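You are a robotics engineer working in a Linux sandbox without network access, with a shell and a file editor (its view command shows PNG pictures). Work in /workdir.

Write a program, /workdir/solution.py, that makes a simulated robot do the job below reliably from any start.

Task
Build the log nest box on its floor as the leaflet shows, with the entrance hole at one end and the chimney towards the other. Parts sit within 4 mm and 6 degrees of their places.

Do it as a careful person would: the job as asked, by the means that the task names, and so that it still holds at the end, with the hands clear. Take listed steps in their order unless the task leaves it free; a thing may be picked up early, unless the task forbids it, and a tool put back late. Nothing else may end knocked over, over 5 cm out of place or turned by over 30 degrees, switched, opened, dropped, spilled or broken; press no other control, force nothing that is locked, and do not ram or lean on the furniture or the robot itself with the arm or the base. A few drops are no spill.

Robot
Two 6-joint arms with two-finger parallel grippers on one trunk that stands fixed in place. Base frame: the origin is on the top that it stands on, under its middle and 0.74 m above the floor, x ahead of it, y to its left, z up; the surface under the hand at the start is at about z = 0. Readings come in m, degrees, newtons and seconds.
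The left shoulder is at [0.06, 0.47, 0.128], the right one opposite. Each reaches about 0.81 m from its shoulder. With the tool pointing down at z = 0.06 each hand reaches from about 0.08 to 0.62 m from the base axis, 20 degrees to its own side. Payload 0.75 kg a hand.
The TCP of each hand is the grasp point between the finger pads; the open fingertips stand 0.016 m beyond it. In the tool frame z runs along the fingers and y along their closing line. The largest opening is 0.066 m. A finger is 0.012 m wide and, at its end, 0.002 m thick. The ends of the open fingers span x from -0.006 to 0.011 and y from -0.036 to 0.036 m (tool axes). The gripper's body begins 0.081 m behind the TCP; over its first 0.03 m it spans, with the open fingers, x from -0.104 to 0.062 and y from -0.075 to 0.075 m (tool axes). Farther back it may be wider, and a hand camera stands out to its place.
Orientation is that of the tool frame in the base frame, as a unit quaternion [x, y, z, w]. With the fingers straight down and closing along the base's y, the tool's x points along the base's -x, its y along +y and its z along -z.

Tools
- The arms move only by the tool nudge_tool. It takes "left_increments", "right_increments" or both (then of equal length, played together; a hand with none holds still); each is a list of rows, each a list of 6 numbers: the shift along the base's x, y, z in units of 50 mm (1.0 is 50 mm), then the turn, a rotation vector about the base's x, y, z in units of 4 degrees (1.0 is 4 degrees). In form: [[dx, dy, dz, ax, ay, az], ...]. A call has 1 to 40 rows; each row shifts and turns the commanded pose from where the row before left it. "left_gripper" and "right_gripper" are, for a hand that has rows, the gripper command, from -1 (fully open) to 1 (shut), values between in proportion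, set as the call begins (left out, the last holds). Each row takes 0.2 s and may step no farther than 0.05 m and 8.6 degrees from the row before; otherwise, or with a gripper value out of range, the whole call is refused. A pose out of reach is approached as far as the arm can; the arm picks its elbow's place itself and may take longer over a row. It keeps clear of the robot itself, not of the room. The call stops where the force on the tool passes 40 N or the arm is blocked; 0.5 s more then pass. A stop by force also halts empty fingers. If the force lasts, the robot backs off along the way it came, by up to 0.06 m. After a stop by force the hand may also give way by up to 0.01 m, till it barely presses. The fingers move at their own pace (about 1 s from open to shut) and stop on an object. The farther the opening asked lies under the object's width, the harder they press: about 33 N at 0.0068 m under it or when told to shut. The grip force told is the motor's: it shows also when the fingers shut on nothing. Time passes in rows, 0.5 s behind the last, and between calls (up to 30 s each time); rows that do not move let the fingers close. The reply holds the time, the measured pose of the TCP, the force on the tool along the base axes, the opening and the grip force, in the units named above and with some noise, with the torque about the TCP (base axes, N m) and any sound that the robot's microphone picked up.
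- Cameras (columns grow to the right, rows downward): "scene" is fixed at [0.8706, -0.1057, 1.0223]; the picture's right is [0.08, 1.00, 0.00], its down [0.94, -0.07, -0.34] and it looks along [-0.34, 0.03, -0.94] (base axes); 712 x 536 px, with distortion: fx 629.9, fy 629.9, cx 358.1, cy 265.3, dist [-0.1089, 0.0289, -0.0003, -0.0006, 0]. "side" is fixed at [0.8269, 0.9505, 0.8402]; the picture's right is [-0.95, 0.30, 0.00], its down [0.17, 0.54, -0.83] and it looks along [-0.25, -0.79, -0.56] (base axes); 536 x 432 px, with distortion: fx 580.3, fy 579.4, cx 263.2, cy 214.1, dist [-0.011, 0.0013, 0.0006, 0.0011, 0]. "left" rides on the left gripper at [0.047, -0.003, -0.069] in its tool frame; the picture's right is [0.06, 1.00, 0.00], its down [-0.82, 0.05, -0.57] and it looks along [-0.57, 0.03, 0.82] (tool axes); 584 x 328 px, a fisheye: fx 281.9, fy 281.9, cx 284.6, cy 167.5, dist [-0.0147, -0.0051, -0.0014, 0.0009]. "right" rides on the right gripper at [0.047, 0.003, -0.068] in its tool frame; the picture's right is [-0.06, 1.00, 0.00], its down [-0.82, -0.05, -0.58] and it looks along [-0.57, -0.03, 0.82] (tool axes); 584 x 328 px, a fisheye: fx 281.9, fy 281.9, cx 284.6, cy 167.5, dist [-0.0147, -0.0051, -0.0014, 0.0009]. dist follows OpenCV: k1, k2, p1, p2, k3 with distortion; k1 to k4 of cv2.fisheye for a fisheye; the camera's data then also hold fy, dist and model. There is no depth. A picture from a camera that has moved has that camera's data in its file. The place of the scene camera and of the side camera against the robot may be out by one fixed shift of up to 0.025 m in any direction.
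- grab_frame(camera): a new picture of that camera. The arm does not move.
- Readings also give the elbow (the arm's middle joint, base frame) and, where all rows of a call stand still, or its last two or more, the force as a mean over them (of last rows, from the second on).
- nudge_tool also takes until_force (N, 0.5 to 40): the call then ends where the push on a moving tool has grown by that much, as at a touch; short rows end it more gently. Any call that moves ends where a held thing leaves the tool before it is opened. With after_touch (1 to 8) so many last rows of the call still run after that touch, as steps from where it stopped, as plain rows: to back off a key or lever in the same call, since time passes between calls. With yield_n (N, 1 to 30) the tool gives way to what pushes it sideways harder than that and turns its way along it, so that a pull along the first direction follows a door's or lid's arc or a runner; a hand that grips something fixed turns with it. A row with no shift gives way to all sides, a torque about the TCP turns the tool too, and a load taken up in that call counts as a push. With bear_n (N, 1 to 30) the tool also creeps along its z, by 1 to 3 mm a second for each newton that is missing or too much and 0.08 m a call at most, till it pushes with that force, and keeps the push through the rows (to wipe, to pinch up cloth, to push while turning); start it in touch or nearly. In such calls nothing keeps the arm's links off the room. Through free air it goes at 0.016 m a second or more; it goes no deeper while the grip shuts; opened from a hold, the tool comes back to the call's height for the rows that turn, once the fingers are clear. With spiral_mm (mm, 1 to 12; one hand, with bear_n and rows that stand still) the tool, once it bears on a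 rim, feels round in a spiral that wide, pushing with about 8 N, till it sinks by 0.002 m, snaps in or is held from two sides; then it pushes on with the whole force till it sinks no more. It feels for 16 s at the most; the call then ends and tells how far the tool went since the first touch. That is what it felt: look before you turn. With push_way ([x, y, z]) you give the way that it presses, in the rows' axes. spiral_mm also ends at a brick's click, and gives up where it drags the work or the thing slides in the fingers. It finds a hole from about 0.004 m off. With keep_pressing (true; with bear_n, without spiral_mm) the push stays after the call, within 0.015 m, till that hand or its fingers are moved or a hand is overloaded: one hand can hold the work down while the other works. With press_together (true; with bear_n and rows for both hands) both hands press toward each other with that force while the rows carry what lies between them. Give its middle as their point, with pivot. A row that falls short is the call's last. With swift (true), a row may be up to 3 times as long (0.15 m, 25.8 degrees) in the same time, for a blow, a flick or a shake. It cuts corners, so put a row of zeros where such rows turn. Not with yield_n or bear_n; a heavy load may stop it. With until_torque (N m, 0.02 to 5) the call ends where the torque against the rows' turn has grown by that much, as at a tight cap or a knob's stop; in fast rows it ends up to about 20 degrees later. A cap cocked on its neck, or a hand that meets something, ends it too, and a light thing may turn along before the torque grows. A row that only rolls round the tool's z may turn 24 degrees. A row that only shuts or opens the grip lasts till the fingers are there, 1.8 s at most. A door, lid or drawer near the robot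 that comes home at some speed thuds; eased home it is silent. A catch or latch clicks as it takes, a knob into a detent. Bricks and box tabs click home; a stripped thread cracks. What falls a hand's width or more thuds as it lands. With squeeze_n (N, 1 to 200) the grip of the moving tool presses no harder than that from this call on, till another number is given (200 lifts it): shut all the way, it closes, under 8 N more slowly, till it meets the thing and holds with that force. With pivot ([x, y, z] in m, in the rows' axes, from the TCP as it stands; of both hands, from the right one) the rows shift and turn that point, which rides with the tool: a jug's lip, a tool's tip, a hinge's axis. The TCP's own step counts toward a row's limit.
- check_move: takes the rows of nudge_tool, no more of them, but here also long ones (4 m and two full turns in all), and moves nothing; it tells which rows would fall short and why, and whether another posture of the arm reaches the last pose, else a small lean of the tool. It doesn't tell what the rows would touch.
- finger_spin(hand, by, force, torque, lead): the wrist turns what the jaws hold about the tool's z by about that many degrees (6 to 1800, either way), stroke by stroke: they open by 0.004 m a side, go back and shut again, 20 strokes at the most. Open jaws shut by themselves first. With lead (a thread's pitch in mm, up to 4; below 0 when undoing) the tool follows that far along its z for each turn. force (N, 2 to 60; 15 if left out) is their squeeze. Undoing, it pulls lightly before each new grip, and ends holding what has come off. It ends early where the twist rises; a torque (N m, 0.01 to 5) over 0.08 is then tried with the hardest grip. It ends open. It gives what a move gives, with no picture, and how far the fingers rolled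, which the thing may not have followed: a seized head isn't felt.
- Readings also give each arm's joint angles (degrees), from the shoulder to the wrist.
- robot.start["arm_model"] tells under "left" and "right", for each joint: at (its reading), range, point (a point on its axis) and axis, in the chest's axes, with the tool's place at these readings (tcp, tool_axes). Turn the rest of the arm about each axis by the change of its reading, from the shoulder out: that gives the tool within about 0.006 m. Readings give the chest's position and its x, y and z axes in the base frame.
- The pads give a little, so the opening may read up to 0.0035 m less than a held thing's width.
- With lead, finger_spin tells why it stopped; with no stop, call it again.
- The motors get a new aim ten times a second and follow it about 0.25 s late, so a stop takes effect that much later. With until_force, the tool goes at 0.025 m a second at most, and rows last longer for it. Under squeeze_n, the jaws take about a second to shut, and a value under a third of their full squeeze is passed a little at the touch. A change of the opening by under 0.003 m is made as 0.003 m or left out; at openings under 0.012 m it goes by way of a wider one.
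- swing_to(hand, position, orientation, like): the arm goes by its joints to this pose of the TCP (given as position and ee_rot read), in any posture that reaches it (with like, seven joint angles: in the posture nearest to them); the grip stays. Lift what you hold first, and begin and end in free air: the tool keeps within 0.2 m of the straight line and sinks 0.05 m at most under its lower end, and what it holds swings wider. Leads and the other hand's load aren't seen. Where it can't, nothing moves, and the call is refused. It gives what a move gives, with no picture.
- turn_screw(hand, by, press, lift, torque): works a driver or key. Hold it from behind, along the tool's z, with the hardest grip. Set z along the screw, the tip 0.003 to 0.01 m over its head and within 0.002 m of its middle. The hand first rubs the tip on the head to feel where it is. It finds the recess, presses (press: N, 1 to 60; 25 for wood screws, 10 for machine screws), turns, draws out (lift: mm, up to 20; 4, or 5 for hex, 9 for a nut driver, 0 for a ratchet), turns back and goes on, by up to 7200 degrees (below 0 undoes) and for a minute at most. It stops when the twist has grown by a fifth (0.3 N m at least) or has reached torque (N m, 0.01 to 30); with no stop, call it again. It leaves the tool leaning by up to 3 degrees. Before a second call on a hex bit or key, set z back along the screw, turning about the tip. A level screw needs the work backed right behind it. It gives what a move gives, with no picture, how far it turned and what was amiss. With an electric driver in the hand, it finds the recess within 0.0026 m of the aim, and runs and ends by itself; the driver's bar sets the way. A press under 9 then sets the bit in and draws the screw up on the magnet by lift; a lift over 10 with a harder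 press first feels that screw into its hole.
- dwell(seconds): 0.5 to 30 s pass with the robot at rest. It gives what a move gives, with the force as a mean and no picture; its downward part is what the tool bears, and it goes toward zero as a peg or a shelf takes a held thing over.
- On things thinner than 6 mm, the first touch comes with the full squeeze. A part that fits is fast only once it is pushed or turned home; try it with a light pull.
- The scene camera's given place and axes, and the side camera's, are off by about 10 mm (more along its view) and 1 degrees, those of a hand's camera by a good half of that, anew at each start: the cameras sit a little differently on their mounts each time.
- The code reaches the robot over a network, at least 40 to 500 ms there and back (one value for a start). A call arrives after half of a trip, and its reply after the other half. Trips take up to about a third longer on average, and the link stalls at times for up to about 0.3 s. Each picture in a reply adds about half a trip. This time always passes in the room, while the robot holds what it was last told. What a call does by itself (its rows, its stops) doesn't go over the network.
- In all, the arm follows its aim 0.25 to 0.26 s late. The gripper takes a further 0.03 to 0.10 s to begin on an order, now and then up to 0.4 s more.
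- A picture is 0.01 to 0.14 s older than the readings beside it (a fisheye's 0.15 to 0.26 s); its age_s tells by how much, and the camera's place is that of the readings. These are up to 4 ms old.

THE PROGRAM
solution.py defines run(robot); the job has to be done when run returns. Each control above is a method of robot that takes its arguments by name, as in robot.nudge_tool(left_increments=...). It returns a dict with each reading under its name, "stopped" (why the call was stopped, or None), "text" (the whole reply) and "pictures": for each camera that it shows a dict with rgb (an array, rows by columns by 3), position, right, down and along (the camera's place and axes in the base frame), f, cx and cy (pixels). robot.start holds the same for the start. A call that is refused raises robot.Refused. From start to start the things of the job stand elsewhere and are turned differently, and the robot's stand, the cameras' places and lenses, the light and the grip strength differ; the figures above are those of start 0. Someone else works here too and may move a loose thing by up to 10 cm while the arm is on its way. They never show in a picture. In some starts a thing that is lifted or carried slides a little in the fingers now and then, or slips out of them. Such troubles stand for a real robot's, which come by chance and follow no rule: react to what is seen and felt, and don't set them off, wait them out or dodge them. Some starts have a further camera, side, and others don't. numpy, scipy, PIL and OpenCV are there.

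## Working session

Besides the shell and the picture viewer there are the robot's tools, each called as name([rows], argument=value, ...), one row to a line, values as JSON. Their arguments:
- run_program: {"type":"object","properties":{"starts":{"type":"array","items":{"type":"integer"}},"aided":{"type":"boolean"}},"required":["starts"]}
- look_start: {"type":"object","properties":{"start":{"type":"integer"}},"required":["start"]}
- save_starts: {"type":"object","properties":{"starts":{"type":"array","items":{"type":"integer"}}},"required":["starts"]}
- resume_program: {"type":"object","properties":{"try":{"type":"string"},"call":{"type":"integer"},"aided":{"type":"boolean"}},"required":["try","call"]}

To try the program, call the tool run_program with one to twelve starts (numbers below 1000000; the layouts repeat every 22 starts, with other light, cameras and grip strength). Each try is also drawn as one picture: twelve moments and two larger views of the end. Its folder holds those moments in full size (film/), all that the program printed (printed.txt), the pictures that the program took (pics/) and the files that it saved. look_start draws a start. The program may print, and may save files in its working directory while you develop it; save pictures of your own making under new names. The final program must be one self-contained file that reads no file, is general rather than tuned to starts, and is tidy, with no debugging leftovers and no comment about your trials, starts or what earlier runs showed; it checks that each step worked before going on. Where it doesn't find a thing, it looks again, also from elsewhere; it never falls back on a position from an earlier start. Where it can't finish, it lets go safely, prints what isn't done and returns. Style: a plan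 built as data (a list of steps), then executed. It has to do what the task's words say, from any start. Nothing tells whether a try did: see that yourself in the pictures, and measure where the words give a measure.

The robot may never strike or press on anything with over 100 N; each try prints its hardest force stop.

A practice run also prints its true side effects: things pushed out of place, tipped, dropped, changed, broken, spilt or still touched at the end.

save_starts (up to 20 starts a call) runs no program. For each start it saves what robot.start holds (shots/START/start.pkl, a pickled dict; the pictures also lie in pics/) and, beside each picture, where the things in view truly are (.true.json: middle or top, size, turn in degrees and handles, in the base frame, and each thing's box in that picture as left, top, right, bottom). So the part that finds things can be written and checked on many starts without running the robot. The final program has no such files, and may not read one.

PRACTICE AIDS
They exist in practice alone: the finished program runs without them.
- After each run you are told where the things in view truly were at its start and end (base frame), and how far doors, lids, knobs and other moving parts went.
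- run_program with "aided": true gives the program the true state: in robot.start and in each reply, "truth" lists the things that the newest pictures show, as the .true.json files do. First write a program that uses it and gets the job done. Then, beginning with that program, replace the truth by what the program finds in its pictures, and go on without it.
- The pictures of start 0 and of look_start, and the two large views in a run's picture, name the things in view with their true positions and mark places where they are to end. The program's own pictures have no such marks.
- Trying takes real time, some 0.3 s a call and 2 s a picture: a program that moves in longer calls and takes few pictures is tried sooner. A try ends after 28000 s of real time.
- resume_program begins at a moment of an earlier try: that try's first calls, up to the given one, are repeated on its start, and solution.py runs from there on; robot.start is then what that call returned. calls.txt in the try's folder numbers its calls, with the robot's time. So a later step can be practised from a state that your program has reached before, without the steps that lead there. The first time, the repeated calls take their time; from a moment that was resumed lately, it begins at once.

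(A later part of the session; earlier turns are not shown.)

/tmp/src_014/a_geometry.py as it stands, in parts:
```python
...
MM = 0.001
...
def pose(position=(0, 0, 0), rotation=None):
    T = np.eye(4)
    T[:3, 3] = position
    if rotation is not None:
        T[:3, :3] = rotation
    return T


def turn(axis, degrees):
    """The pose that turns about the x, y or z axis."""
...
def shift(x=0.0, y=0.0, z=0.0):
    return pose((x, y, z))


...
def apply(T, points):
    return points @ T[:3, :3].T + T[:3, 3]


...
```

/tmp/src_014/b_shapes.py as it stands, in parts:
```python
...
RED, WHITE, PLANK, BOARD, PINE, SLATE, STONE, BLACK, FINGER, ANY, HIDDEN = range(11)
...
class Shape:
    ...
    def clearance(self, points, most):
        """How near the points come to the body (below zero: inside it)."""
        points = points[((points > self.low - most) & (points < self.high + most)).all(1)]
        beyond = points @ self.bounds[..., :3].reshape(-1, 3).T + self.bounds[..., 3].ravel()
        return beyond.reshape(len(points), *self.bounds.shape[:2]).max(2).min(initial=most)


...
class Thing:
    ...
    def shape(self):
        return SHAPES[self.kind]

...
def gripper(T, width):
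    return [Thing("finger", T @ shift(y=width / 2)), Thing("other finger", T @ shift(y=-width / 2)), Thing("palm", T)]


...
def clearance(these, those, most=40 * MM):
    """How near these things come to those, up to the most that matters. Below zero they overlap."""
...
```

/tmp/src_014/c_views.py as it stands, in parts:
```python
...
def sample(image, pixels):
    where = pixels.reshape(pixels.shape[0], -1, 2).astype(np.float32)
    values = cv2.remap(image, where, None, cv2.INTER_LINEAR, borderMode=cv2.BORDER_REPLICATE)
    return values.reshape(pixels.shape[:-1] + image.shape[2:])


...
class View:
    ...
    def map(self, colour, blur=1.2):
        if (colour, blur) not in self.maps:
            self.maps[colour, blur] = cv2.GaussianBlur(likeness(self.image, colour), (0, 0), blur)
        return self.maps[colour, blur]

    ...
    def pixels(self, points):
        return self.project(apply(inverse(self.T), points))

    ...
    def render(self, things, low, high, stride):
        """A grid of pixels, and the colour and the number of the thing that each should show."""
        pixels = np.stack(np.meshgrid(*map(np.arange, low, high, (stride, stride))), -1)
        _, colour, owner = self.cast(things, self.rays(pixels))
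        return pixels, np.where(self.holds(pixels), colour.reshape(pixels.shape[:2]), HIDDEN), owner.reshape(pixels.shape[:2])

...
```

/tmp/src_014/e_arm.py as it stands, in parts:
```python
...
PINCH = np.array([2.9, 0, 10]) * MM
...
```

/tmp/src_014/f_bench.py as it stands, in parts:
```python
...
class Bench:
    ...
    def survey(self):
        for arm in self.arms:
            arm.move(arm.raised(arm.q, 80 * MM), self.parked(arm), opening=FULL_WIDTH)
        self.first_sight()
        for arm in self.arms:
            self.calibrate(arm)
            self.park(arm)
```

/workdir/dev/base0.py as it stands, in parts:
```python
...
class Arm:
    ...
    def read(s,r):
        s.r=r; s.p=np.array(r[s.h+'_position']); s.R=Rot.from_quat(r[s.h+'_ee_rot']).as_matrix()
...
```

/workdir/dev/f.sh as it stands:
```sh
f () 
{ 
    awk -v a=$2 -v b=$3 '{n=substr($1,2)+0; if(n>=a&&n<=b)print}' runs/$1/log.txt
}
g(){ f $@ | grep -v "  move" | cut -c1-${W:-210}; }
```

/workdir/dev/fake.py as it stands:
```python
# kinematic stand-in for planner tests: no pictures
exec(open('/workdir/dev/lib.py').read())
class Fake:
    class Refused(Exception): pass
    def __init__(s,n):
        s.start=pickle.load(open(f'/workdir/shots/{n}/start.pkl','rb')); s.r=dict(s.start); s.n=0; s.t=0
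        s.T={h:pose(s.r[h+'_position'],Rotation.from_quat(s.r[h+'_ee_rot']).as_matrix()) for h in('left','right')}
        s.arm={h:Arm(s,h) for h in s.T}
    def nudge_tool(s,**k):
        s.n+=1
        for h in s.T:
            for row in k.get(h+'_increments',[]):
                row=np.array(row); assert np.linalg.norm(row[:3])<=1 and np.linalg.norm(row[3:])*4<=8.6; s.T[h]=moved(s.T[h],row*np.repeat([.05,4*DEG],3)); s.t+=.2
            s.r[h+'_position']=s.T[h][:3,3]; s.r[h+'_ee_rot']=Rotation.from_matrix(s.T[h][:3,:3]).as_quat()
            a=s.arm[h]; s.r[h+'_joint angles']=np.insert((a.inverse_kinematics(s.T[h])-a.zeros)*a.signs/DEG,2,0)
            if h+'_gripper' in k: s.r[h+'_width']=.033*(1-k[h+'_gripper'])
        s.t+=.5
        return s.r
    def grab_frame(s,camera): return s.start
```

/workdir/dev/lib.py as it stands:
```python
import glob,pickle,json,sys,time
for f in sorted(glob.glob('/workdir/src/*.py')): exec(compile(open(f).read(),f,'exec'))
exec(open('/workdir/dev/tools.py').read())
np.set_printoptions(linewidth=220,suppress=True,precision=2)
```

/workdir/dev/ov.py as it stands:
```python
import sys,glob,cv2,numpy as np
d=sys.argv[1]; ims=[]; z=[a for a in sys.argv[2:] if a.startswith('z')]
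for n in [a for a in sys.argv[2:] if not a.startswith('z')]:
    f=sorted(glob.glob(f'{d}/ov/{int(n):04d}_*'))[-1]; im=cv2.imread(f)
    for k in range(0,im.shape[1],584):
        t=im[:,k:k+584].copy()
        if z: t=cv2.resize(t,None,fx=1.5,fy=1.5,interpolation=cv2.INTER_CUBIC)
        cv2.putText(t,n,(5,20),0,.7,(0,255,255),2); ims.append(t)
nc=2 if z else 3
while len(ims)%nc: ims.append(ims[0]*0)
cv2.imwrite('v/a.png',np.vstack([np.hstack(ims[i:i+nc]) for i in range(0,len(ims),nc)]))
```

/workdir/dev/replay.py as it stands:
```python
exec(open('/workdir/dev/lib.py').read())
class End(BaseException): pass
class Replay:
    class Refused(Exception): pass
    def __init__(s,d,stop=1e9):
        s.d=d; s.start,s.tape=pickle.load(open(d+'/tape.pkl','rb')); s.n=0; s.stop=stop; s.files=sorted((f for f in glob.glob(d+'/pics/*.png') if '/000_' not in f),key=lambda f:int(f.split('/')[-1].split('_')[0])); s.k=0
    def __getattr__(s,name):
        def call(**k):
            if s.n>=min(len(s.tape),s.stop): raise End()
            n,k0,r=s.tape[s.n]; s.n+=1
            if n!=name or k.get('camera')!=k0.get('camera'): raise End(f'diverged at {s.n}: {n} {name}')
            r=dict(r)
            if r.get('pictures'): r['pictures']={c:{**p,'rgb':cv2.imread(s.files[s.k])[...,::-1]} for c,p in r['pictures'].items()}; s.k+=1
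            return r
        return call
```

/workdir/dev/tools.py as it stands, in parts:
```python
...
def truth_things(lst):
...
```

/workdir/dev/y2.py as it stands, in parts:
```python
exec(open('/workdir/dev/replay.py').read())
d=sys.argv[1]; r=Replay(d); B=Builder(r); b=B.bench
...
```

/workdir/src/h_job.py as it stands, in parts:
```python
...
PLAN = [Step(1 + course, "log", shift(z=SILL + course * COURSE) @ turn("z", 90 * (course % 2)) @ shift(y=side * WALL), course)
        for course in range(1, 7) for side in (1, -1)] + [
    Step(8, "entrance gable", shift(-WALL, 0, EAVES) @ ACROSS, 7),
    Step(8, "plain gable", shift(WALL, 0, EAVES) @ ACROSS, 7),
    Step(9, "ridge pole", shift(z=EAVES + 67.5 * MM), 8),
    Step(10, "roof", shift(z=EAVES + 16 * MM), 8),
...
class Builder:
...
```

```bash
cd /workdir && . dev/f.sh; n=$(grep "STEP 10" runs/014_start15/log.txt | head -1 | cut -c2-4); W=250 g 014_start15 $n 625 | sed -e 's/ d\[[^]]*\]//g' | cut -c1-220 | head -90
```

```text
[483 776s] glance scene
[483 776s] === STEP 10 roof [  0.   0. 106.]
[483 776s] > take left roof  
[485 783s] look  l 316/336 floor 4/5 0.1s
[488 787s] look  l 276/299 floor 1/1 0.1s
[490 791s]   opening l 0.0 -> 27.6
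[492 793s] look  l 240/254 load 205/210 g[-0.7  0.9  0.6 -0.6 -0.6 -0.2] floor 11/12 0.2s
[492 793s] > park right 
[495 804s] look  l 247/268 load 205/207 g[ 0.1 -0.   0.   0.  -0.1 -0. ] floor 0/0 MOVED leaflet [-19.6  -1.1  -0.    0.   -0.   -0.8] 0.3s
[495 804s] > take right roof  
[498 814s] look  r 284/350 l 261/267 load 431/445 g[ 0.1 -0.  -0.   0.  -0.1 -0. ] floor 0/0 MOVED leaflet [ 0.8 -4.1  0.  -0.   0.  -1.7] 0.5s
[501 816s] look  r 271/345 l 260/267 load 422/450 g[-0.   0.  -0.   0.   0.1  0. ] floor 0/0 MOVED leaflet [0.3 4.3 0.  0.  0.  0.1] 0.6s
[505 825s]   opening r 0.0 -> 27.7
[506 826s]   opening l 48.0 -> 47.7
[507 828s] > park left 
[509 835s] look  r 342/371 load 257/269 g[ 1.1  1.6  0.8 -1.1  0.3 -0.6] floor 0/0 MOVED leaflet [-1.8  2.9  0.   0.   0.   1.2] 0.3s
[509 835s] > set_in right roof 
[509 835s] > watch right  
[514 854s] look  r 328/349 load 324/337 g[-0.1 -0.1 -0.2  0.1 -0.1  0.1] l 282/403 floor 21/59 POOR floor 21/59 w0.16 POOR leaflet 21/62 w0.35 2.5s
[515 854s] glance scene
[518 859s] look  r 337/357 load 316/346 g[-0. -0.  0.  0.  0.  0.] l 244/370 floor 15/58 POOR floor 15/58 w0.15 2.5s
[519 859s] glance scene
[520 866s] LOWER roof [ 0.2  1.3 21.6  0.2  1.5 19.4] -> [-0.8 -0.4  1.1 -0.8  0.   0.7]
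[522 866s] look  r 358/371 load 351/393 g[ 0.   0.1  0.1 -0.   0.  -0. ] l 235/397 floor 12/58 POOR floor 12/58 w0.12 2.7s
[523 866s] glance scene
[523 866s] misfit roof [-0.3  0.4  0.4] dz 0.3
[523 866s] > centre right roof 
[523 866s] misfit roof [-0.2  0.5  0.4] dz 0.2
[523 866s] > let_go right
[524 872s]   opening r 38.0 -> 37.6
[527 874s] look  r 382/393 l 259/411 floor 17/55 POOR floor 17/55 w0.14 2.5s
[528 874s] glance scene
[528 874s] === END True cpu 20
[530 874s] glance scene
[530 874s] === STEP 11 chimney [ 40.2   0.  217.6]
[530 874s] > take left chimney  
[532 885s] look  l 174/249 floor 0/7 0.3s
[537 893s] look  l 151/200 floor 1/1 0.1s
[541 900s]   opening l 0.0 -> 25.3
[543 902s] look  l 155/225 load 43/82 g[-0.8  0.2  0.8  4.6  1.4 -0.6] floor 3/3 0.2s
[543 902s] > set_in left chimney 
[543 902s] > watch left  
[548 919s] look  l 146/171 load 83/98 g[-0.1 -0.3  0.7 -3.7  2.9  0.8] r 340/444 floor 19/20 POOR leaflet 34/140 w0.18 0.8s
[551 922s] look  l 175/231 load 84/104 g[ 0.1 -0.  -0.2 -0.7  1.1  0.1] r 357/451 floor 35/35 MOVED leaflet [23.1  0.7  0.   0.   0.   3.2] 0.8s
[555 926s] look  l 121/200 load 80/110 g[-0.  -0.  -0.3 -0.8 -0.4  0.2] r 398/452 floor 25/26 0.7s
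[556 930s] LOWER chimney [-3.2 -2.7  9.5 -3.3 -3.2 12.3] -> [-0.4 -1.4  5.8 -0.5 -0.8  9.6]
[558 930s] look  l 159/232 load 83/109 g[ 0.1  0.2  0.3 -1.3  0.9 -0.7] r 383/438 floor 18/18 0.7s
[558 930s] misfit chimney [ 0.7 -0.4  5.4] dz -0.2
[559 933s] RUB chimney 1 [0. 0.] sank 7.1
[561 933s] look  l 147/253 load 55/115 g[0. 0. 0. 0. 0. 0.] r 367/436 floor 19/20 POOR chimney 55/115 w0.20 0.9s
[561 933s] TROUBLE the chimney is no longer held as it was
[561 933s] > recover
[562 937s] > park right 
[564 941s] glance scene
[564 941s] misfit roof [ 1.  -1.1 -2. ] dz 1.8
[564 941s] === STEP 11 chimney [ 40.2   0.  217.6]
[564 941s] > set_in left chimney 
[564 941s] > watch left  
[568 949s] look  l 128/180 load 55/104 g[ 0.2 -0.2  0.3 -2.  -1.8  0.8] r 349/400 floor 9/10 0.5s
[571 951s] look  l 204/260 load 73/106 g[-0.3  0.1 -0.8  0.5 -0.4 -0.3] r 343/402 floor 8/10 0.5s
[572 955s] LOWER chimney [-3.  -4.6 11.4 -3.1 -4.  15.1] -> [-0.7  0.1  6.  -0.8  0.8 10.4]
[574 955s] look  l 164/234 load 63/107 g[ 0.2  0.2 -0.8  0.5  1.1 -0.2] r 329/399 floor 8/10 0.5s
[574 955s] misfit chimney [-1.2  0.4  8.4] dz -0.5
[577 960s] RUB chimney 3 [0.9 1.5] sank 10.0
[579 960s] look  l 155/221 load 44/92 g[-1.2 -0.   0.1 -0.2  2.1  0.1] r 324/394 floor 9/10 0.5s
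[579 960s] misfit chimney [ 0.2  1.1 -0.8] dz 0.7
[580 963s] LOWER chimney [ 1.7 -0.1 12.   1.6  0.6  8.5] -> [ 0.6 -1.2  5.6  0.4 -0.6 -1.3]
[582 963s] look  l 164/247 load 34/108 g[0. 0. 0. 0. 0. 0.] r 305/379 floor 9/12 POOR chimney 34/108 w0.16 0.7s
[582 963s] TROUBLE the chimney is no longer held as it was
[582 963s] > recover
[583 967s] > park right 
[585 971s] glance scene
[585 971s] === STEP 11 chimney [ 40.2   0.  217.6]
[585 971s] > set_in left chimney 
[585 971s] > watch left  
[589 978s] look  l 103/140 load 62/93 g[ 2.  -0.1  2.3  0.7 -0.5 -0.2] r 382/466 floor 8/9 0.6s
[593 982s] look  l 187/258 load 89/119 g[ 0.1  0.1 -0.7  1.5 -0.9 -0.3] r 398/462 floor 25/25 0.7s
[595 988s] LOWER chimney [-3.3 -2.2 14.6 -3.3 -2.4 16.1] -> [1.1 0.5 7.3 1.1 0.6 9.4]
[597 988s] look  l 151/216 load 89/112 g[-1.1 -0.  -1.2 -0.6 -1.7  0.2] r 382/443 floor 20/20 0.7s
[597 988s] misfit chimney [1.7 0.4 9.1] dz -1.1
[608 1003s] RUB chimney 11 [-1.   2.9] sank 3.2
[610 1003s] look  l 97/251 load 38/123 g[0. 0. 0. 0. 0. 0.] r 331/444 floor 19/20 POOR chimney 38/123 w0.20 2.2s
[610 1003s] TROUBLE the chimney is no longer held as it was
[610 1003s] > recover
[611 1008s] > park right 
[613 1012s] glance scene
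[613 1012s] misfit roof [ 2.7 -1.3 -1.1] dz 0.8
[613 1012s] === STEP 10 roof [  0.   0. 106.]
[613 1012s] > put_down left
[615 1018s] look  l 156/269 load 4/76 g[0. 0. 0. 0. 0. 0.] floor 0/0 POOR chimney 4/76 w0.09 0.4s
```

```bash
cd /workdir && python3 dev/ov.py runs/014_start15 522 561 582 610 615 && . dev/f.sh && W=250 g 014_start15 615 640 | sed -e 's/ d\[[^]]*\]//g' | cut -c1-160 | head -30
```

```text
[615 1018s] look  l 156/269 load 4/76 g[0. 0. 0. 0. 0. 0.] floor 0/0 POOR chimney 4/76 w0.09 0.4s
[617 1023s] LOWER chimney [-2.8  3.2 11.8 -2.9  2.6  9.6] -> [ 0.7 -0.1 -2.1  0.7 -0.3 -1. ]
[617 1023s] > let_go left
[618 1025s]   opening l 35.5 -> 35.3
[620 1027s] look  l 312/401 floor 27/59 POOR floor 27/59 w0.19 0.7s
[621 1027s] glance scene
[621 1027s] === END False cpu 2
[622 1027s] glance scene
[622 1027s] misfit ridge pole [ 5.5 -2.7 -0. ] dz 0.3
[622 1027s] === STEP 9 ridge pole [  0.    0.  157.5]
[622 1027s] > clear_away ridge pole
[622 1027s] TROUBLE the ridge pole is in the way and cannot be taken
[622 1027s] > recover
[622 1027s] > park left 
[623 1036s] > park right 
[624 1036s] glance scene
[624 1036s] misfit entrance gable [-1.1 -3.3  0. ] dz 0.0
[624 1036s] misfit plain gable [-1.3 -3.3  0. ] dz 0.0
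[624 1036s] === STEP 8 entrance gable [-56.   0.  90.]
[624 1036s] > clear_away ridge pole
[624 1036s] TROUBLE the ridge pole is in the way and cannot be taken
[624 1036s] > recover
[624 1036s] > park left 
[624 1036s] > park right 
[625 1036s] glance scene
[625 1036s] misfit log [ 2.6 -1.8  0. ] dz -0.0
[625 1036s] misfit log [ 2.9 -1.6  0. ] dz -0.0
[625 1036s] === STEP 7 log [  0. -56.  90.]
[625 1036s] > clear_away ridge pole
[625 1036s] TROUBLE the ridge pole is in the way and cannot be taken
```

View /workdir/v/a.png

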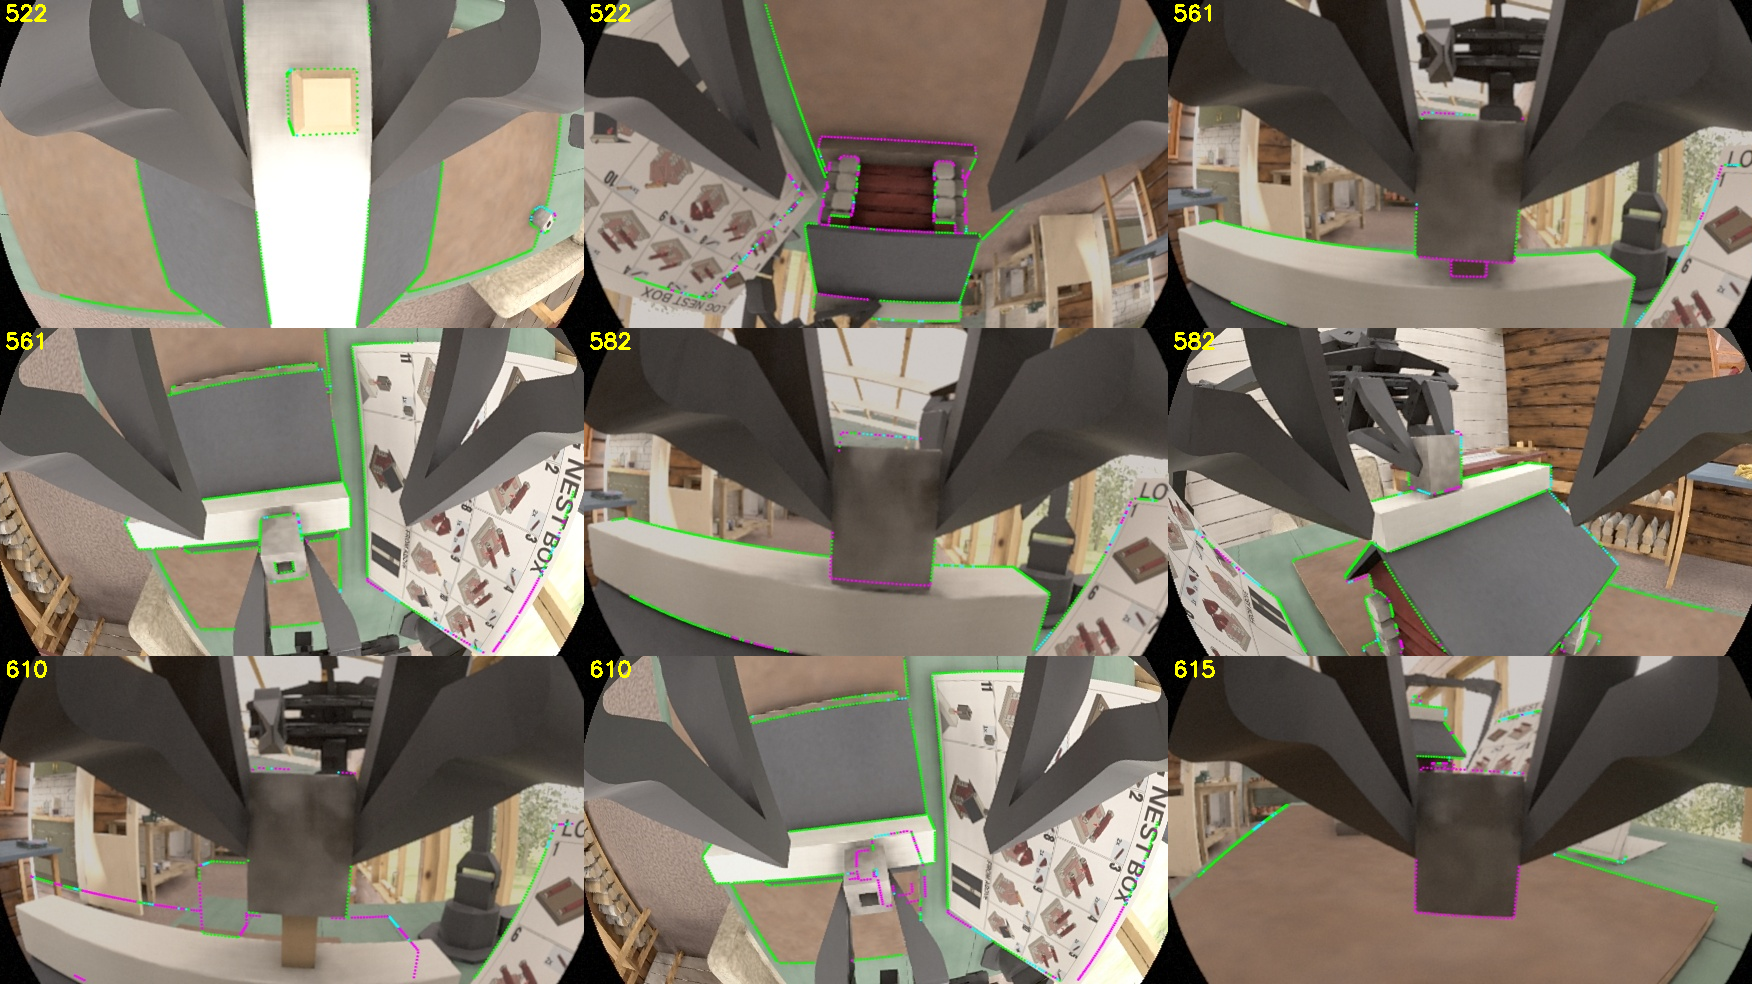

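```bash
cd /workdir && . dev/f.sh; n=$(grep "STEP 9" runs/014_start17/log.txt | head -1 | cut -c2-4); W=300 g 014_start17 $n 700 | sed -e 's/ d\[[^]]*\]//g' -e 's/ g\[[^]]*\]//g' | grep -v "truth\|opening\|> park\|glance" | cut -c1-130 | grep -v "look" | head -70
```

```text
[477 935s] === STEP 9 ridge pole [  0.    0.  157.5]
[477 935s] > take left ridge pole  
[488 969s] > take right ridge pole  
[500 999s] > set_in right ridge pole 
[500 999s] > watch right  
[511 1031s] LOWER ridge pole [ 1.5  2.8 12.6  1.5  2.6 10.4] -> [-1.  -0.4  0.4 -1.  -0.  -1.1]
[513 1031s] misfit ridge pole [-0.6 -0.8 -0.7] dz 1.2
[514 1037s] LOWER ridge pole [-0.6 -0.8  8.9 -0.6 -0.8  7.7] -> [-0.2  1.  -0.4 -0.2  1.   0.1]
[516 1037s] misfit ridge pole [ 0.1 -0.1  0.1] dz -0.2
[516 1037s] > centre right ridge pole 
[516 1037s] misfit ridge pole [ 0.   0.2 -0.4] dz -0.0
[516 1037s] > let_go right
[520 1044s] === END True cpu 22
[522 1044s] === STEP 10 roof [  0.   0. 106.]
[522 1044s] > take left roof  
[531 1071s] > put_down left
[536 1090s] LOWER roof [-0.  -2.4 11.1 -0.  -3.1 11.3] -> [-0.2 -0.2 -0.4 -0.2 -0.3 -0.3]
[536 1090s] > let_go left
[539 1093s] === END False cpu 3
[540 1093s] === STEP 10 roof [  0.   0. 106.]
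[540 1093s] > take left roof  
[548 1108s] > set_in left roof 
[548 1108s] > watch left  
[558 1147s] LOWER roof [ 2.2 -0.1 21.7  2.2 -0.  20.3] -> [0.2 1.2 1.9 0.2 1.7 0.3]
[560 1147s] misfit roof [-0.   1.5  1.4] dz 1.0
[560 1147s] > centre left roof 
[560 1147s] misfit roof [-0.4  1.7  1.4] dz 1.0
[563 1151s] misfit roof [-0.7  1.9  1.5] dz 0.6
[566 1155s] misfit roof [-0.2  1.4  2.6] dz -0.2
[569 1160s] > let_go left
[573 1167s] === END True cpu 16
[575 1167s] misfit roof [-0.4  2.2  1.1] dz -0.7
[575 1167s] === STEP 11 chimney [ 40.2   0.  217.6]
[575 1167s] > take left chimney  
[585 1194s] > set_in left chimney 
[585 1194s] > watch left  
[594 1216s] LOWER chimney [ 2.6 -2.7 18.7  2.5 -2.  13.7] -> [ 0.5 -0.6 13.6  0.4  0.1  9.2]
[596 1216s] misfit chimney [ 0.2 -1.1 12.7] dz 0.7
[608 1237s] RUB chimney 12 [-2.5  1.8] sank 20.3
[610 1237s] misfit chimney [ 0.4 -2.1 -7.3] dz 0.3
[611 1243s] LOWER chimney [-2.1 -0.9  4.4 -2.1  0.3  2.9] -> [-0.8 -0.9  3.3 -0.8 -0.4  3.1]
[613 1243s] misfit chimney [-0.7 -0.5  3.6] dz -0.1
[630 1272s] RUB chimney 17 None sank 0.8
[635 1282s] LOWER chimney [ 4.9 -3.5 13.4  4.9 -4.5 13.6] -> [ 0.3 -0.5 11.9  0.3 -0.6 10.9]
[637 1282s] misfit chimney [-0.  -0.2 11.6] dz 0.2
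[641 1291s] RUB chimney 4 [-0.8  1.5] sank 13.9
[643 1291s] misfit chimney [ 0.7 -0.5 -1.8] dz -0.4
[644 1296s] LOWER chimney [-0.1  1.1  8.3 -0.1  0.9 10.1] -> [0.8 0.8 1.1 0.8 0.5 3.7]
[646 1296s] misfit chimney [0.6 1.1 2.7] dz -0.5
[646 1296s] > centre left chimney 
[646 1296s] misfit chimney [1.5 4.8 3.4] dz -0.6
[649 1301s] misfit chimney [2.  4.1 3.1] dz -0.5
[652 1306s] misfit chimney [2.3 2.3 3.4] dz -0.4
[655 1310s] > let_go left
[659 1317s] === END True cpu 27
[661 1317s] misfit chimney [0.6 2.6 4.5] dz -0.1
[661 1317s] === STEP 11 chimney [ 40.2   0.  217.6]
[661 1317s] > take right chimney  
[674 1354s] > set_in right chimney 
[674 1354s] > watch right  
[682 1373s] LOWER chimney [ 4.2  3.7 12.   4.2  3.6  9.2] -> [-0.5  0.9  1.8 -0.5  0.7 -0.9]
[684 1373s] misfit chimney [-0.5  1.   0.1] dz 0.4
[685 1378s] LOWER chimney [-0.5  0.8 12.1 -0.5  1.3 10.1] -> [-0.4  0.8  1.9 -0.4  0.5  2.9]
[687 1378s] misfit chimney [-0.2  1.3  2.5] dz -0.5
[687 1378s] > centre right chimney 
[687 1378s] misfit chimney [0.7 2.2 2.2] dz -0.4
[690 1383s] misfit chimney [0.6 0.6 0.4] dz -0.6
[690 1383s] > let_go right
[694 1389s] === END True cpu 12
```

```bash
cd /workdir && . dev/f.sh; n=$(grep "STEP 8 plain" runs/014_start20/log.txt | head -1 | cut -c2-4); f 014_start20 $n $((n+32)) | cut -c1-150 | head -50
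```

```text
[452 729s] glance scene
[452 729s] === STEP 8 plain gable [56.  0. 90.]
[452 729s] > take right plain gable  
[453 734s]   move r 1 [-11.5 -23.2  48.9  -6.2  -3.2 -35.5] err [ 0.06 -0.   -0.12 -0.04  0.01 -0.21]
[454 734s] look  r 172/194 d[-0.7 -0.5  0.1 -0.   0.1  0. ] floor 7/17 0.1s
[455 736s]   move r 1 [ 0.   7.   0.   0.4 -0.5  0.2] err [ 0.02 -0.2   0.25  0.02 -0.06 -0.12]
[456 736s] look  r 145/164 d[ 0.  -0.2  0.5  0.2 -0.  -0. ] floor 0/0 0.1s
[457 738s]   move r 1 [ 0.5  0.   0.  -0.3 -0.3  0.7] err [-0.34 -0.07 -0.04  0.34  0.2  -0.64]
[458 739s]   move r 1 [ 0.3  0.   0.  -0.3 -0.2  0.6] err [-0.2   0.06 -0.07  0.3   0.11 -0.43]
[459 742s]   move r 2 [ 0.   6.5  0.  -0.  -0.   0.1] err [ 0.23 -1.71 -0.65 -0.24  0.55  0.74]
[460 744s]   move r 2 [ 0.   2.4  0.   0.   0.4 -0.4] err [ 0.03 -1.71 -0.59  0.07  0.33 -0.22]
[461 746s]   move r 2 [ 0.   2.3  0.  -0.   0.5  0.2] err [-0.04 -1.91 -0.31  0.04  0.02  0.5 ]
[461 746s] TROUBLE the fingers met something on their way to the plain gable
[461 746s] > recover
[462 748s]   move l 1 [ 0.  -4.8  0.   0.   0.   0. ] err [-0.04  0.22 -0.52  0.08  0.24 -0.16]
[463 750s]   move r 1 [  0.  -12.9   0.    0.    0.    0. ] err [ 0.   -0.04  1.3  -0.22 -0.3   0.36]
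[463 750s] > park left 
[464 756s]   move l 1 [ 80.  -57.5  61.1  38.3  22.5 -59.6] err [-0.55  0.06 -0.6   0.19  0.   -0.35]
[464 756s] > park right 
[465 760s]   move r 1 [-72.3   3.  -40.7   4.3  34.1  36.5] err [ 0.32 -0.14  0.29 -0.1  -0.11  0.35]
[466 760s] glance scene
[466 760s] === STEP 8 plain gable [56.  0. 90.]
[466 760s] > take right plain gable  
[467 765s]   move r 1 [ 57.6 -13.   51.2  15.6 -49.2 114.4] err [-0.67  0.13 -0.28  0.55  0.2  -1.09]
[468 765s] look  r 154/166 d[-0.   0.2  0.4 -0.  -0.1 -0. ] floor 0/0 0.1s
[469 767s]   move r 1 [ 0.5  7.2  0.  -0.5  0.3  0.8] err [ 0.59 -0.35  0.16  0.34 -0.2   0.06]
[470 768s]   move r 1 [-0.6  0.   0.  -0.3 -0.  -0.1] err [ 0.12  0.14 -0.03 -0.19 -0.05  0.01]
[471 768s] look  r 151/161 d[-0.   0.  -0.2 -0.2 -0.  -0. ] floor 0/0 0.1s
[472 771s]   move r 2 [0.  6.5 0.  0.1 0.2 0.1] err [-0.22 -1.2  -0.96  0.31  0.98 -0.  ]
[473 773s]   move r 2 [ 0.   2.1  0.  -0.3  0.4 -0.2] err [-0.04 -1.47 -0.51  0.31  0.23 -0.13]
[474 775s]   move r 2 [ 0.   1.9  0.  -0.4  0.5  0.2] err [-0.11 -1.45 -0.39  0.45  0.14  0.19]
[474 775s] TROUBLE the fingers met something on their way to the plain gable
[474 775s] > recover
[475 777s]   move r 1 [  0.  -13.4   0.    0.    0.    0. ] err [-0.12  0.15  1.45  0.18  0.11 -0.29]
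[475 777s] > park left 
[475 777s] > park right 
[476 781s]   move r 1 [ -57.3   12.6  -50.8  -16.    46.4 -114.3] err [-0.05  0.22 -0.47 -0.27  0.06  0.46]
[477 781s] glance scene
[477 781s] === STEP 8 plain gable [56.  0. 90.]
[477 781s] > take right plain gable  
[478 786s]   move r 1 [ 59.3 -12.7  51.3  15.6 -49.4 -64.4] err [-0.09 -0.24 -0.19  0.3  -0.19 -0.26]
[479 786s] look  r 300/336 d[ 0.2  0.2 -0.1  0.1  0.   0.3] floor 13/15 0.3s
[480 789s]   move r 1 [ 0.4  7.2  0.  -0.4  0.4  0.8] err [ 0.37  0.07  0.02 -0.06  0.16  0.04]
[481 790s]   move r 1 [-0.4  0.   0.   0.1 -0.2 -0.1] err [-0.44  0.04 -0.09  0.37 -0.25 -0.26]
[482 791s]   move r 1 [ 0.4  0.   0.  -0.4  0.4  0.3] err [ 0.14 -0.05  0.03 -0.1  -0.32  0.35]
[483 791s] look  r 239/266 d[-0.1 -0.  -0.   0.1  0.   0. ] floor 9/16 0.2s
[484 794s]   move r 2 [ 0.   6.3  0.   0.2  0.3 -0.3] err [ 0.02 -1.47 -0.8  -0.03  0.56 -0.01]
```

```bash
cd /workdir && . dev/f.sh; python3 dev/ov.py runs/014_start20 454 456 471 483; g 014_start20 486 540 | cut -c1-130 | head -30; g 014_start42 430 520 | grep -v look | cut -c1-130 | head -40
```

```text
[486 798s] TROUBLE the fingers met something on their way to the plain gable
[486 798s] > recover
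[487 800s] > park left 
[487 800s] > park right 
[489 805s] glance scene
[489 805s] === STEP 8 plain gable [56.  0. 90.]
[489 805s] > take right plain gable  
[491 809s] look  r 150/173 d[ 0.3  0.4  0.  -0.2 -0.  -0. ] floor 0/0 0.1s
[494 813s] look  r 153/170 d[ 0.   0.1 -0.1 -0.2  0.1 -0. ] floor 0/0 0.1s
[496 817s]   opening r 0.0 -> 58.8
[498 820s] look  r 196/209 d[-0. -0.  0. -0. -0.  0.] load 175/188 g[-1.2 -0.2 -0.6 -1.6  0.5  0.4] floor 0/0 0.1s
[500 828s] look  r 219/264 d[-0.2  0.2  0.2  0.1  0.   0.1] load 150/191 g[ 0.   0.  -0.1 -0.3 -0.1  0.1] floor 0/0 0.1s
[500 828s] > take left plain gable  
[503 834s] look  l 356/384 d[-0.2  0.3 -0.4  0.2  0.1 -0. ] r 220/262 d[ 0.5  0.3 -0.3 -0.1 -0.   0.1] load 260/299 g[ 0.6  0.2  0
[506 836s] look  l 340/344 d[ 0.2 -0.6 -0.1 -0.1 -0.   0. ] r 214/259 d[-0.1  0.3  0.1 -0.1  0.   0. ] load 257/300 g[ 0.1  0.   0
[508 841s]   opening l 0.0 -> 21.3
[509 842s]   opening r 66.0 -> 66.0
[510 844s] > park right 
[513 855s] look  l 348/391 d[-0.3  0.3  0.2  0.   0.  -0. ] load 125/130 g[ 1.1 -1.   1.4  1.   0.8  0.1] floor 14/15 0.5s
[513 855s] > set_in left plain gable 
[513 855s] > watch left  
[517 866s] look  l 340/377 d[ 0.  -1.8 -0.2  0.2 -0.2  0.1] load 206/218 g[-1.2  0.1  0.4 -0.1 -0.8 -0.1] r 415/503 d[ 0.5 -0.5  0
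[521 870s] look  l 266/318 d[-0.   0.3  0.3  0.1 -0.1 -0. ] load 148/174 g[-0.4  0.3  0.6 -0.2 -0.2  0.1] r 335/419 d[ 0.  -0.5 -0
[522 874s] LOWER plain gable [-0.2 -1.  14.5 -0.2 -1.1 14. ] -> [-1.   0.2  1.8 -1.   0.7  2.5]
[524 874s] look  l 221/279 d[-0.1 -0.2 -0.2  0.  -0.  -0.1] load 138/169 g[-0.2  0.2  0.2 -0.1 -0.1 -0. ] r 312/398 d[ 0.  -0.  -0
[524 874s] misfit plain gable [-0.9  0.7  1.5] dz -1.1
[524 874s] > centre left plain gable 
[524 874s] misfit plain gable [-0.9  0.9  0.8] dz -1.9
[527 878s] look  l 214/271 d[ 0. -0. -0. -0. -0. -0.] load 127/160 g[-0.2  0.   0.1 -0.  -0.2  0. ] r 321/396 d[ 0.  -0.2 -0.2  0.
[527 878s] misfit plain gable [-0.5  0.5  0.1] dz -2.4
[432 732s] misfit log [-1.9 -1.1  0.3] dz 0.6
[435 735s] misfit log [-1.2 -0.7  0.3] dz 0.2
[438 738s] > let_go right
[439 741s]   opening r 32.0 -> 31.7
[442 743s] === END True cpu 19
[443 743s]    truth log [ -1. -57.  90.] 0 est err [ 0.2  1.   0.4 -2.2 -0.2  0.2]
[444 743s] glance scene
[444 743s] === STEP 8 entrance gable [-56.   0.  90.]
[444 743s] > take right entrance gable  
[451 759s] TROUBLE the fingers met something on their way to the entrance gable
[451 759s] > recover
[452 761s] > park left 
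[453 767s] > park right 
[455 771s] glance scene
[455 771s] === STEP 8 entrance gable [-56.   0.  90.]
[455 771s] > take right entrance gable  
[464 786s] TROUBLE the fingers met something on their way to the entrance gable
[464 786s] > recover
[465 788s] > park left 
[465 788s] > park right 
[467 792s] glance scene
[467 792s] === STEP 8 entrance gable [-56.   0.  90.]
[467 792s] > take right entrance gable  
[476 808s] TROUBLE the fingers met something on their way to the entrance gable
[476 808s] > recover
[477 810s] > park left 
[477 810s] > park right 
[479 815s] glance scene
[479 815s] === STEP 8 entrance gable [-56.   0.  90.]
[479 815s] > take right entrance gable  
[486 828s]   opening r 0.0 -> 58.8
[489 834s] STOPPED stopped in row 11 (right hand): the held thing left the tool; the commanded pose is now the measured one time: 
[489 834s] TROUBLE the right arm was stopped: stopped in row 11 (right hand): the held thing left the tool; the commanded pose is 
[489 834s] > recover
[489 834s] > lose entrance gable
[490 835s]   opening r 25.0 -> 25.0
[490 835s] > park left 
[490 835s] > park right 
[492 840s] glance scene NEW entrance gable [ 324.9 -254.2   10.7]
[492 840s] > peer 
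```

View /workdir/v/a.png

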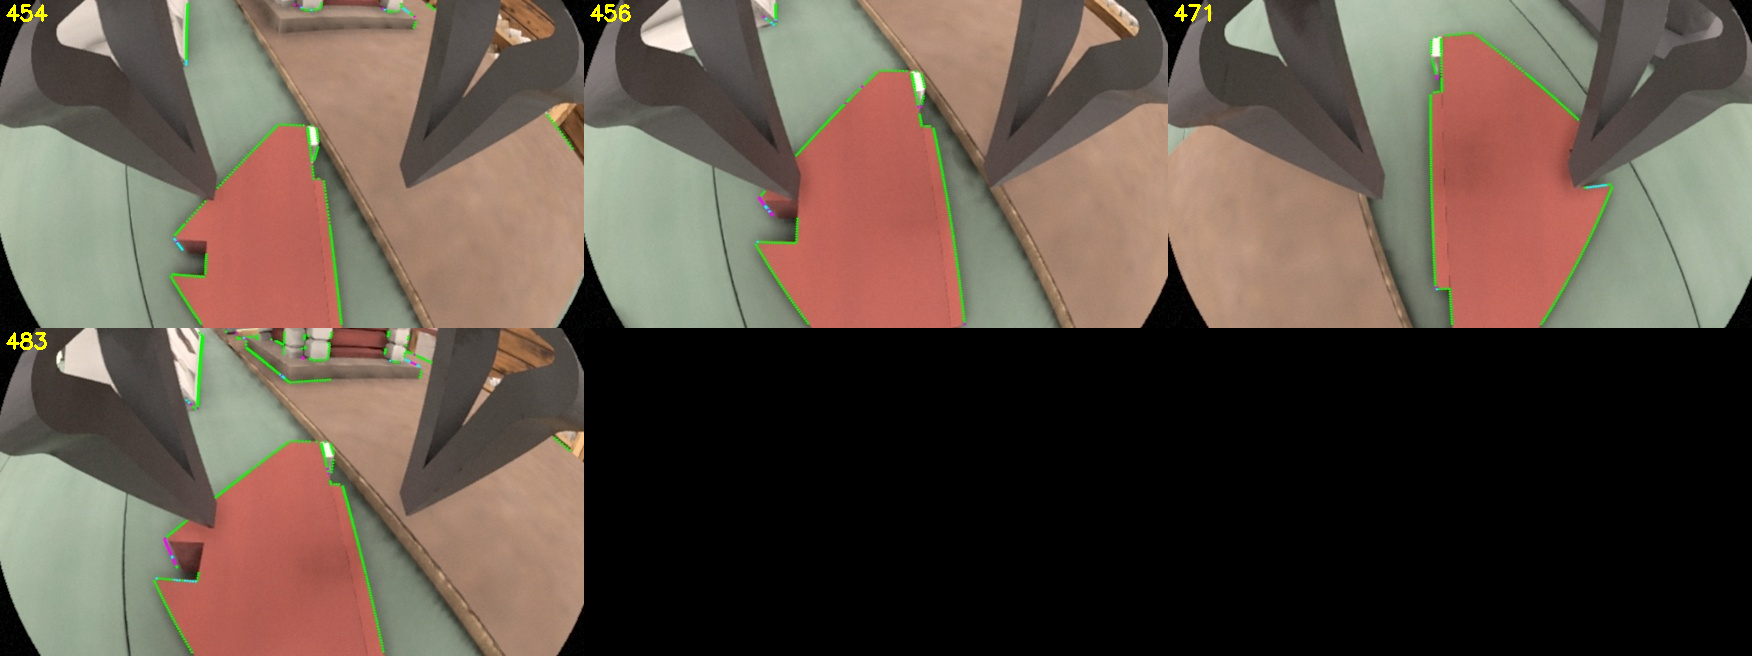

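```bash
cd /workdir && . dev/f.sh; g 014_start42 492 680 | grep -v "look\|opening\|> park\|truth" | cut -c1-130 | head -60; cat > dev/y4.py <<'EOF'
exec(open('/workdir/dev/replay.py').read())
ims=[]
for d in sys.argv[1:]:
    r=Replay(d); B=Builder(r); b=B.bench; b.survey()
    tr=[t for t in truth_things(r.start['truth']) if t.kind=='entrance gable']
    for g in [t for t in b.things if 'gable' in t.kind]:
        v=replace(g,kind='entrance gable'); th=[v if o is g else o for o in b.things]; red=[]; wh=[]
        for view in b.album:
            box = view.pixels(apply(v.T, v.shape.corners)); low, high = np.maximum(box.min(0), 0), np.minimum(box.max(0), view.size)
            if (high - low > 2).all():
                px,c,o=view.render(th,low,high,1.5); m=(c==WHITE)&(o==th.index(v))
                red.append(sample(view.map(RED),px)[m]); wh.append(sample(view.map(WHITE),px)[m])
        red,wh=np.concatenate(red),np.concatenate(wh)
        print(d,'ENTR' if np.linalg.norm(g.middle-tr[0].middle)<.04 else 'plain',len(red),'red %.2f white %.2f'%(red.mean(),wh.mean()),flush=True)
EOF
export OMP_NUM_THREADS=1; python3 dev/y4.py runs/014_start{42,20,6,14} > /tmp/a.txt & python3 dev/y4.py runs/014_start{15,16,17,34} > /tmp/b.txt; wait; cat /tmp/a.txt /tmp/b.txt
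```

```text
[492 840s] glance scene NEW entrance gable [ 324.9 -254.2   10.7]
[492 840s] > peer 
[495 846s] glance scene
[495 846s] === STEP 8 entrance gable [-56.   0.  90.]
[495 846s] > take right entrance gable  
[503 862s] TROUBLE the fingers met something on their way to the entrance gable
[503 862s] > recover
[506 868s] glance scene
[506 868s] === STEP 8 entrance gable [-56.   0.  90.]
[506 868s] > take right entrance gable  
[517 888s] > take left entrance gable  
[535 919s] > set_in left entrance gable 
[535 919s] > watch left  
[543 937s] LOWER entrance gable [-0.7 -1.5 16.8 -0.8 -1.9 14.4] -> [-0.3 -0.9  0.3 -0.3 -0.6 -0.1]
[545 937s] misfit entrance gable [ 0.7 -1.1  0.7] dz 0.4
[545 937s] > centre left entrance gable 
[545 937s] misfit entrance gable [ 1.1 -1.   0.7] dz 0.4
[548 940s] misfit entrance gable [ 0.5 -0.9  0.9] dz 0.9
[548 940s] > let_go left
[552 945s] === END True cpu 13
[554 945s] glance scene
[554 945s] === STEP 8 plain gable [56.  0. 90.]
[554 945s] > take left plain gable  
[562 960s] > set_in left plain gable 
[562 960s] > watch left  
[570 981s] LOWER plain gable [ 1.3 -0.2 10.5  1.3  0.4 13.9] -> [ 0.3  1.  -0.6  0.3  0.3  0.6]
[572 981s] misfit plain gable [0.7 0.6 0.4] dz -1.7
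[572 981s] > centre left plain gable 
[572 981s] misfit plain gable [0.7 0.7 0.2] dz -1.3
[572 981s] > let_go left
[576 986s] === END True cpu 9
[578 986s] glance scene
[578 986s] === STEP 9 ridge pole [  0.    0.  157.5]
[578 986s] > take left ridge pole  
[592 1016s] > take right ridge pole  
[606 1045s] > set_in right ridge pole 
[606 1045s] > watch right  
[615 1069s] LOWER ridge pole [-2.  -2.5 10.1 -2.1 -1.5 13.9] -> [ 1.9  0.1 -1.9  1.9 -0.1  1.9]
[617 1069s] misfit ridge pole [ 1.6  0.8 -0.6] dz -2.4
[618 1073s] LOWER ridge pole [1.6 0.9 7.2 1.6 0.8 9.6] -> [ 0.5 -0.4  0.2  0.5 -0.6  0.8]
[620 1073s] misfit ridge pole [2.1 0.3 1. ] dz 3.5
[620 1073s] > centre right ridge pole 
[620 1073s] misfit ridge pole [ 1.7 -0.1  0.8] dz 3.2
[623 1076s] misfit ridge pole [1.9 0.1 0.8] dz 2.9
[626 1080s] misfit ridge pole [0.7 2.5 0.7] dz 3.2
[629 1085s] > let_go right
[633 1090s] === END True cpu 25
[635 1090s] glance scene
[635 1090s] misfit ridge pole [ 4.1 -0.3 -0.3] dz 0.2
[635 1090s] === STEP 9 ridge pole [  0.    0.  157.5]
[635 1090s] > take right ridge pole  
[645 1112s] > set_in right ridge pole 
[645 1112s] > watch right  
[653 1122s] LOWER ridge pole [-0.7 -0.3 10.1 -0.7 -0.7 12. ] -> [-0.1  0.   0.3 -0.1  0.4  1.3]
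[655 1122s] misfit ridge pole [-0.3  0.6  0.6] dz 1.4
[656 1126s] LOWER ridge pole [-0.3  0.3 10.3 -0.3  0.9  8.9] -> [ 0.2  0.3  2.9  0.2 -0.1  0. ]
[658 1126s] misfit ridge pole [0.2 0.4 1. ] dz 3.3
[658 1126s] > centre right ridge pole 
[658 1126s] misfit ridge pole [-2.6 -0.4  0.8] dz 2.9
[661 1129s] misfit ridge pole [-0.9 -0.5  0.7] dz 2.1
runs/014_start42 ENTR 366 red 0.19 white 0.20
runs/014_start42 plain 235 red 0.25 white 0.35
runs/014_start20 ENTR 354 red 0.20 white 0.24
runs/014_start20 plain 403 red 0.47 white 0.19
runs/014_start6 ENTR 293 red 0.19 white 0.16
runs/014_start6 plain 154 red 0.62 white 0.04
runs/014_start14 ENTR 248 red 0.15 white 0.24
runs/014_start14 plain 150 red 0.48 white 0.04
runs/014_start15 ENTR 358 red 0.19 white 0.13
runs/014_start15 plain 194 red 0.50 white 0.04
runs/014_start16 ENTR 329 red 0.21 white 0.22
runs/014_start16 plain 210 red 0.64 white 0.03
runs/014_start17 plain 155 red 0.48 white 0.04
runs/014_start17 ENTR 264 red 0.19 white 0.19
runs/014_start34 ENTR 338 red 0.19 white 0.24
runs/014_start34 plain 98 red 0.53 white 0.06
```

```bash
cd /workdir && export OMP_NUM_THREADS=1; (python3 dev/u8.py 6 | tail -7 | cut -c1-200) & (python3 dev/u8.py 17 | tail -7| cut -c1-200 > /tmp/b.txt); wait; cat /tmp/b.txt; cat > /tmp/t.py <<'EOF'
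exec(open('/workdir/dev/lib.py').read())
g=[Thing('plain gable',s.place) for s in PLAN if 'gable' in s.kind]; P=PLAN[-3].place
for along in (-36,-24,-12,0,12,24,36):
    print(along,[ '%d:%.0f'%(lean,1e3*clearance(gripper(P@shift(along*MM,0,2.5*MM)@turn('y',180-lean)@pose(-PINCH),.026)[:2],g,.03)) for lean in range(-60,61,10)])
EOF
python3 /tmp/t.py
```

```text
7 True ['Rlog(565,-476) o0 l-20 c0 w46'] 1.4s 133 274
8 True ['Rent(331,-352) o0 l-20 c0 w46'] 1.9s 144 295
8 True ['Lpla(577,125) o0 l-30 c0 w46'] 2.0s 155 318
9 True ['Lrid(422,114) o23 l-30 c0 w40', '>Rrid(325,55) o-12 l40 c0 w40'] 4.2s 176 374
10 True ['Lroo(421,253) o-24 l20 c0 w52', '>Rroo(329,54) o11 l-50 c0 w52'] 3.1s 197 436
11 True ['Lchi(551,310) o0 l0 c50 w49'] 2.3s 209 464
6 left 0 {'pick': 17, 'hand': 2} cpu 37 sim 464
7 True ['Llog(633,135) o32 l-40 c0 w33', '>Rlog(409,-8) o-16 l30 c0 w46'] 3.0s 141 305
8 True ['Rent(351,-295) o0 l30 c0 w46'] 1.6s 152 325
8 True ['Lpla(578,134) o0 l-30 c0 w46'] 2.0s 163 349
9 True ['Lrid(423,123) o23 l-30 c0 w40', '>Rrid(325,55) o-12 l40 c0 w40'] 4.0s 184 404
10 True ['Lroo(421,262) o24 l-60 c0 w52'] 2.9s 197 439
11 True ['Lchi(649,267) o0 l-40 c0 w49'] 2.3s 209 469
17 left 0 {'pick': 17, 'hand': 2} cpu 40 sim 469
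-36 ['-60:1', '-50:1', '-40:1', '-30:2', '-20:2', '-10:3', '0:2', '10:1', '20:1', '30:-0', '40:-1', '50:-1', '60:-3']
-24 ['-60:5', '-50:11', '-40:13', '-30:14', '-20:13', '-10:14', '0:13', '10:11', '20:9', '30:7', '40:6', '50:3', '60:-0']
-12 ['-60:5', '-50:9', '-40:16', '-30:21', '-20:23', '-10:25', '0:23', '10:19', '20:16', '30:13', '40:10', '50:7', '60:4']
0 ['-60:2', '-50:6', '-40:10', '-30:16', '-20:20', '-10:24', '0:28', '10:29', '20:24', '30:20', '40:16', '50:12', '60:7']
12 ['-60:-1', '-50:4', '-40:6', '-30:9', '-20:13', '-10:16', '0:19', '10:21', '20:26', '30:24', '40:20', '50:14', '60:7']
24 ['-60:-2', '-50:-0', '-40:3', '-30:6', '-20:6', '-10:8', '0:11', '10:12', '20:14', '30:14', '40:12', '50:11', '60:8']
36 ['-60:-3', '-50:-3', '-40:-1', '-30:0', '-20:2', '-10:1', '0:1', '10:2', '20:2', '30:2', '40:1', '50:1', '60:1']
```

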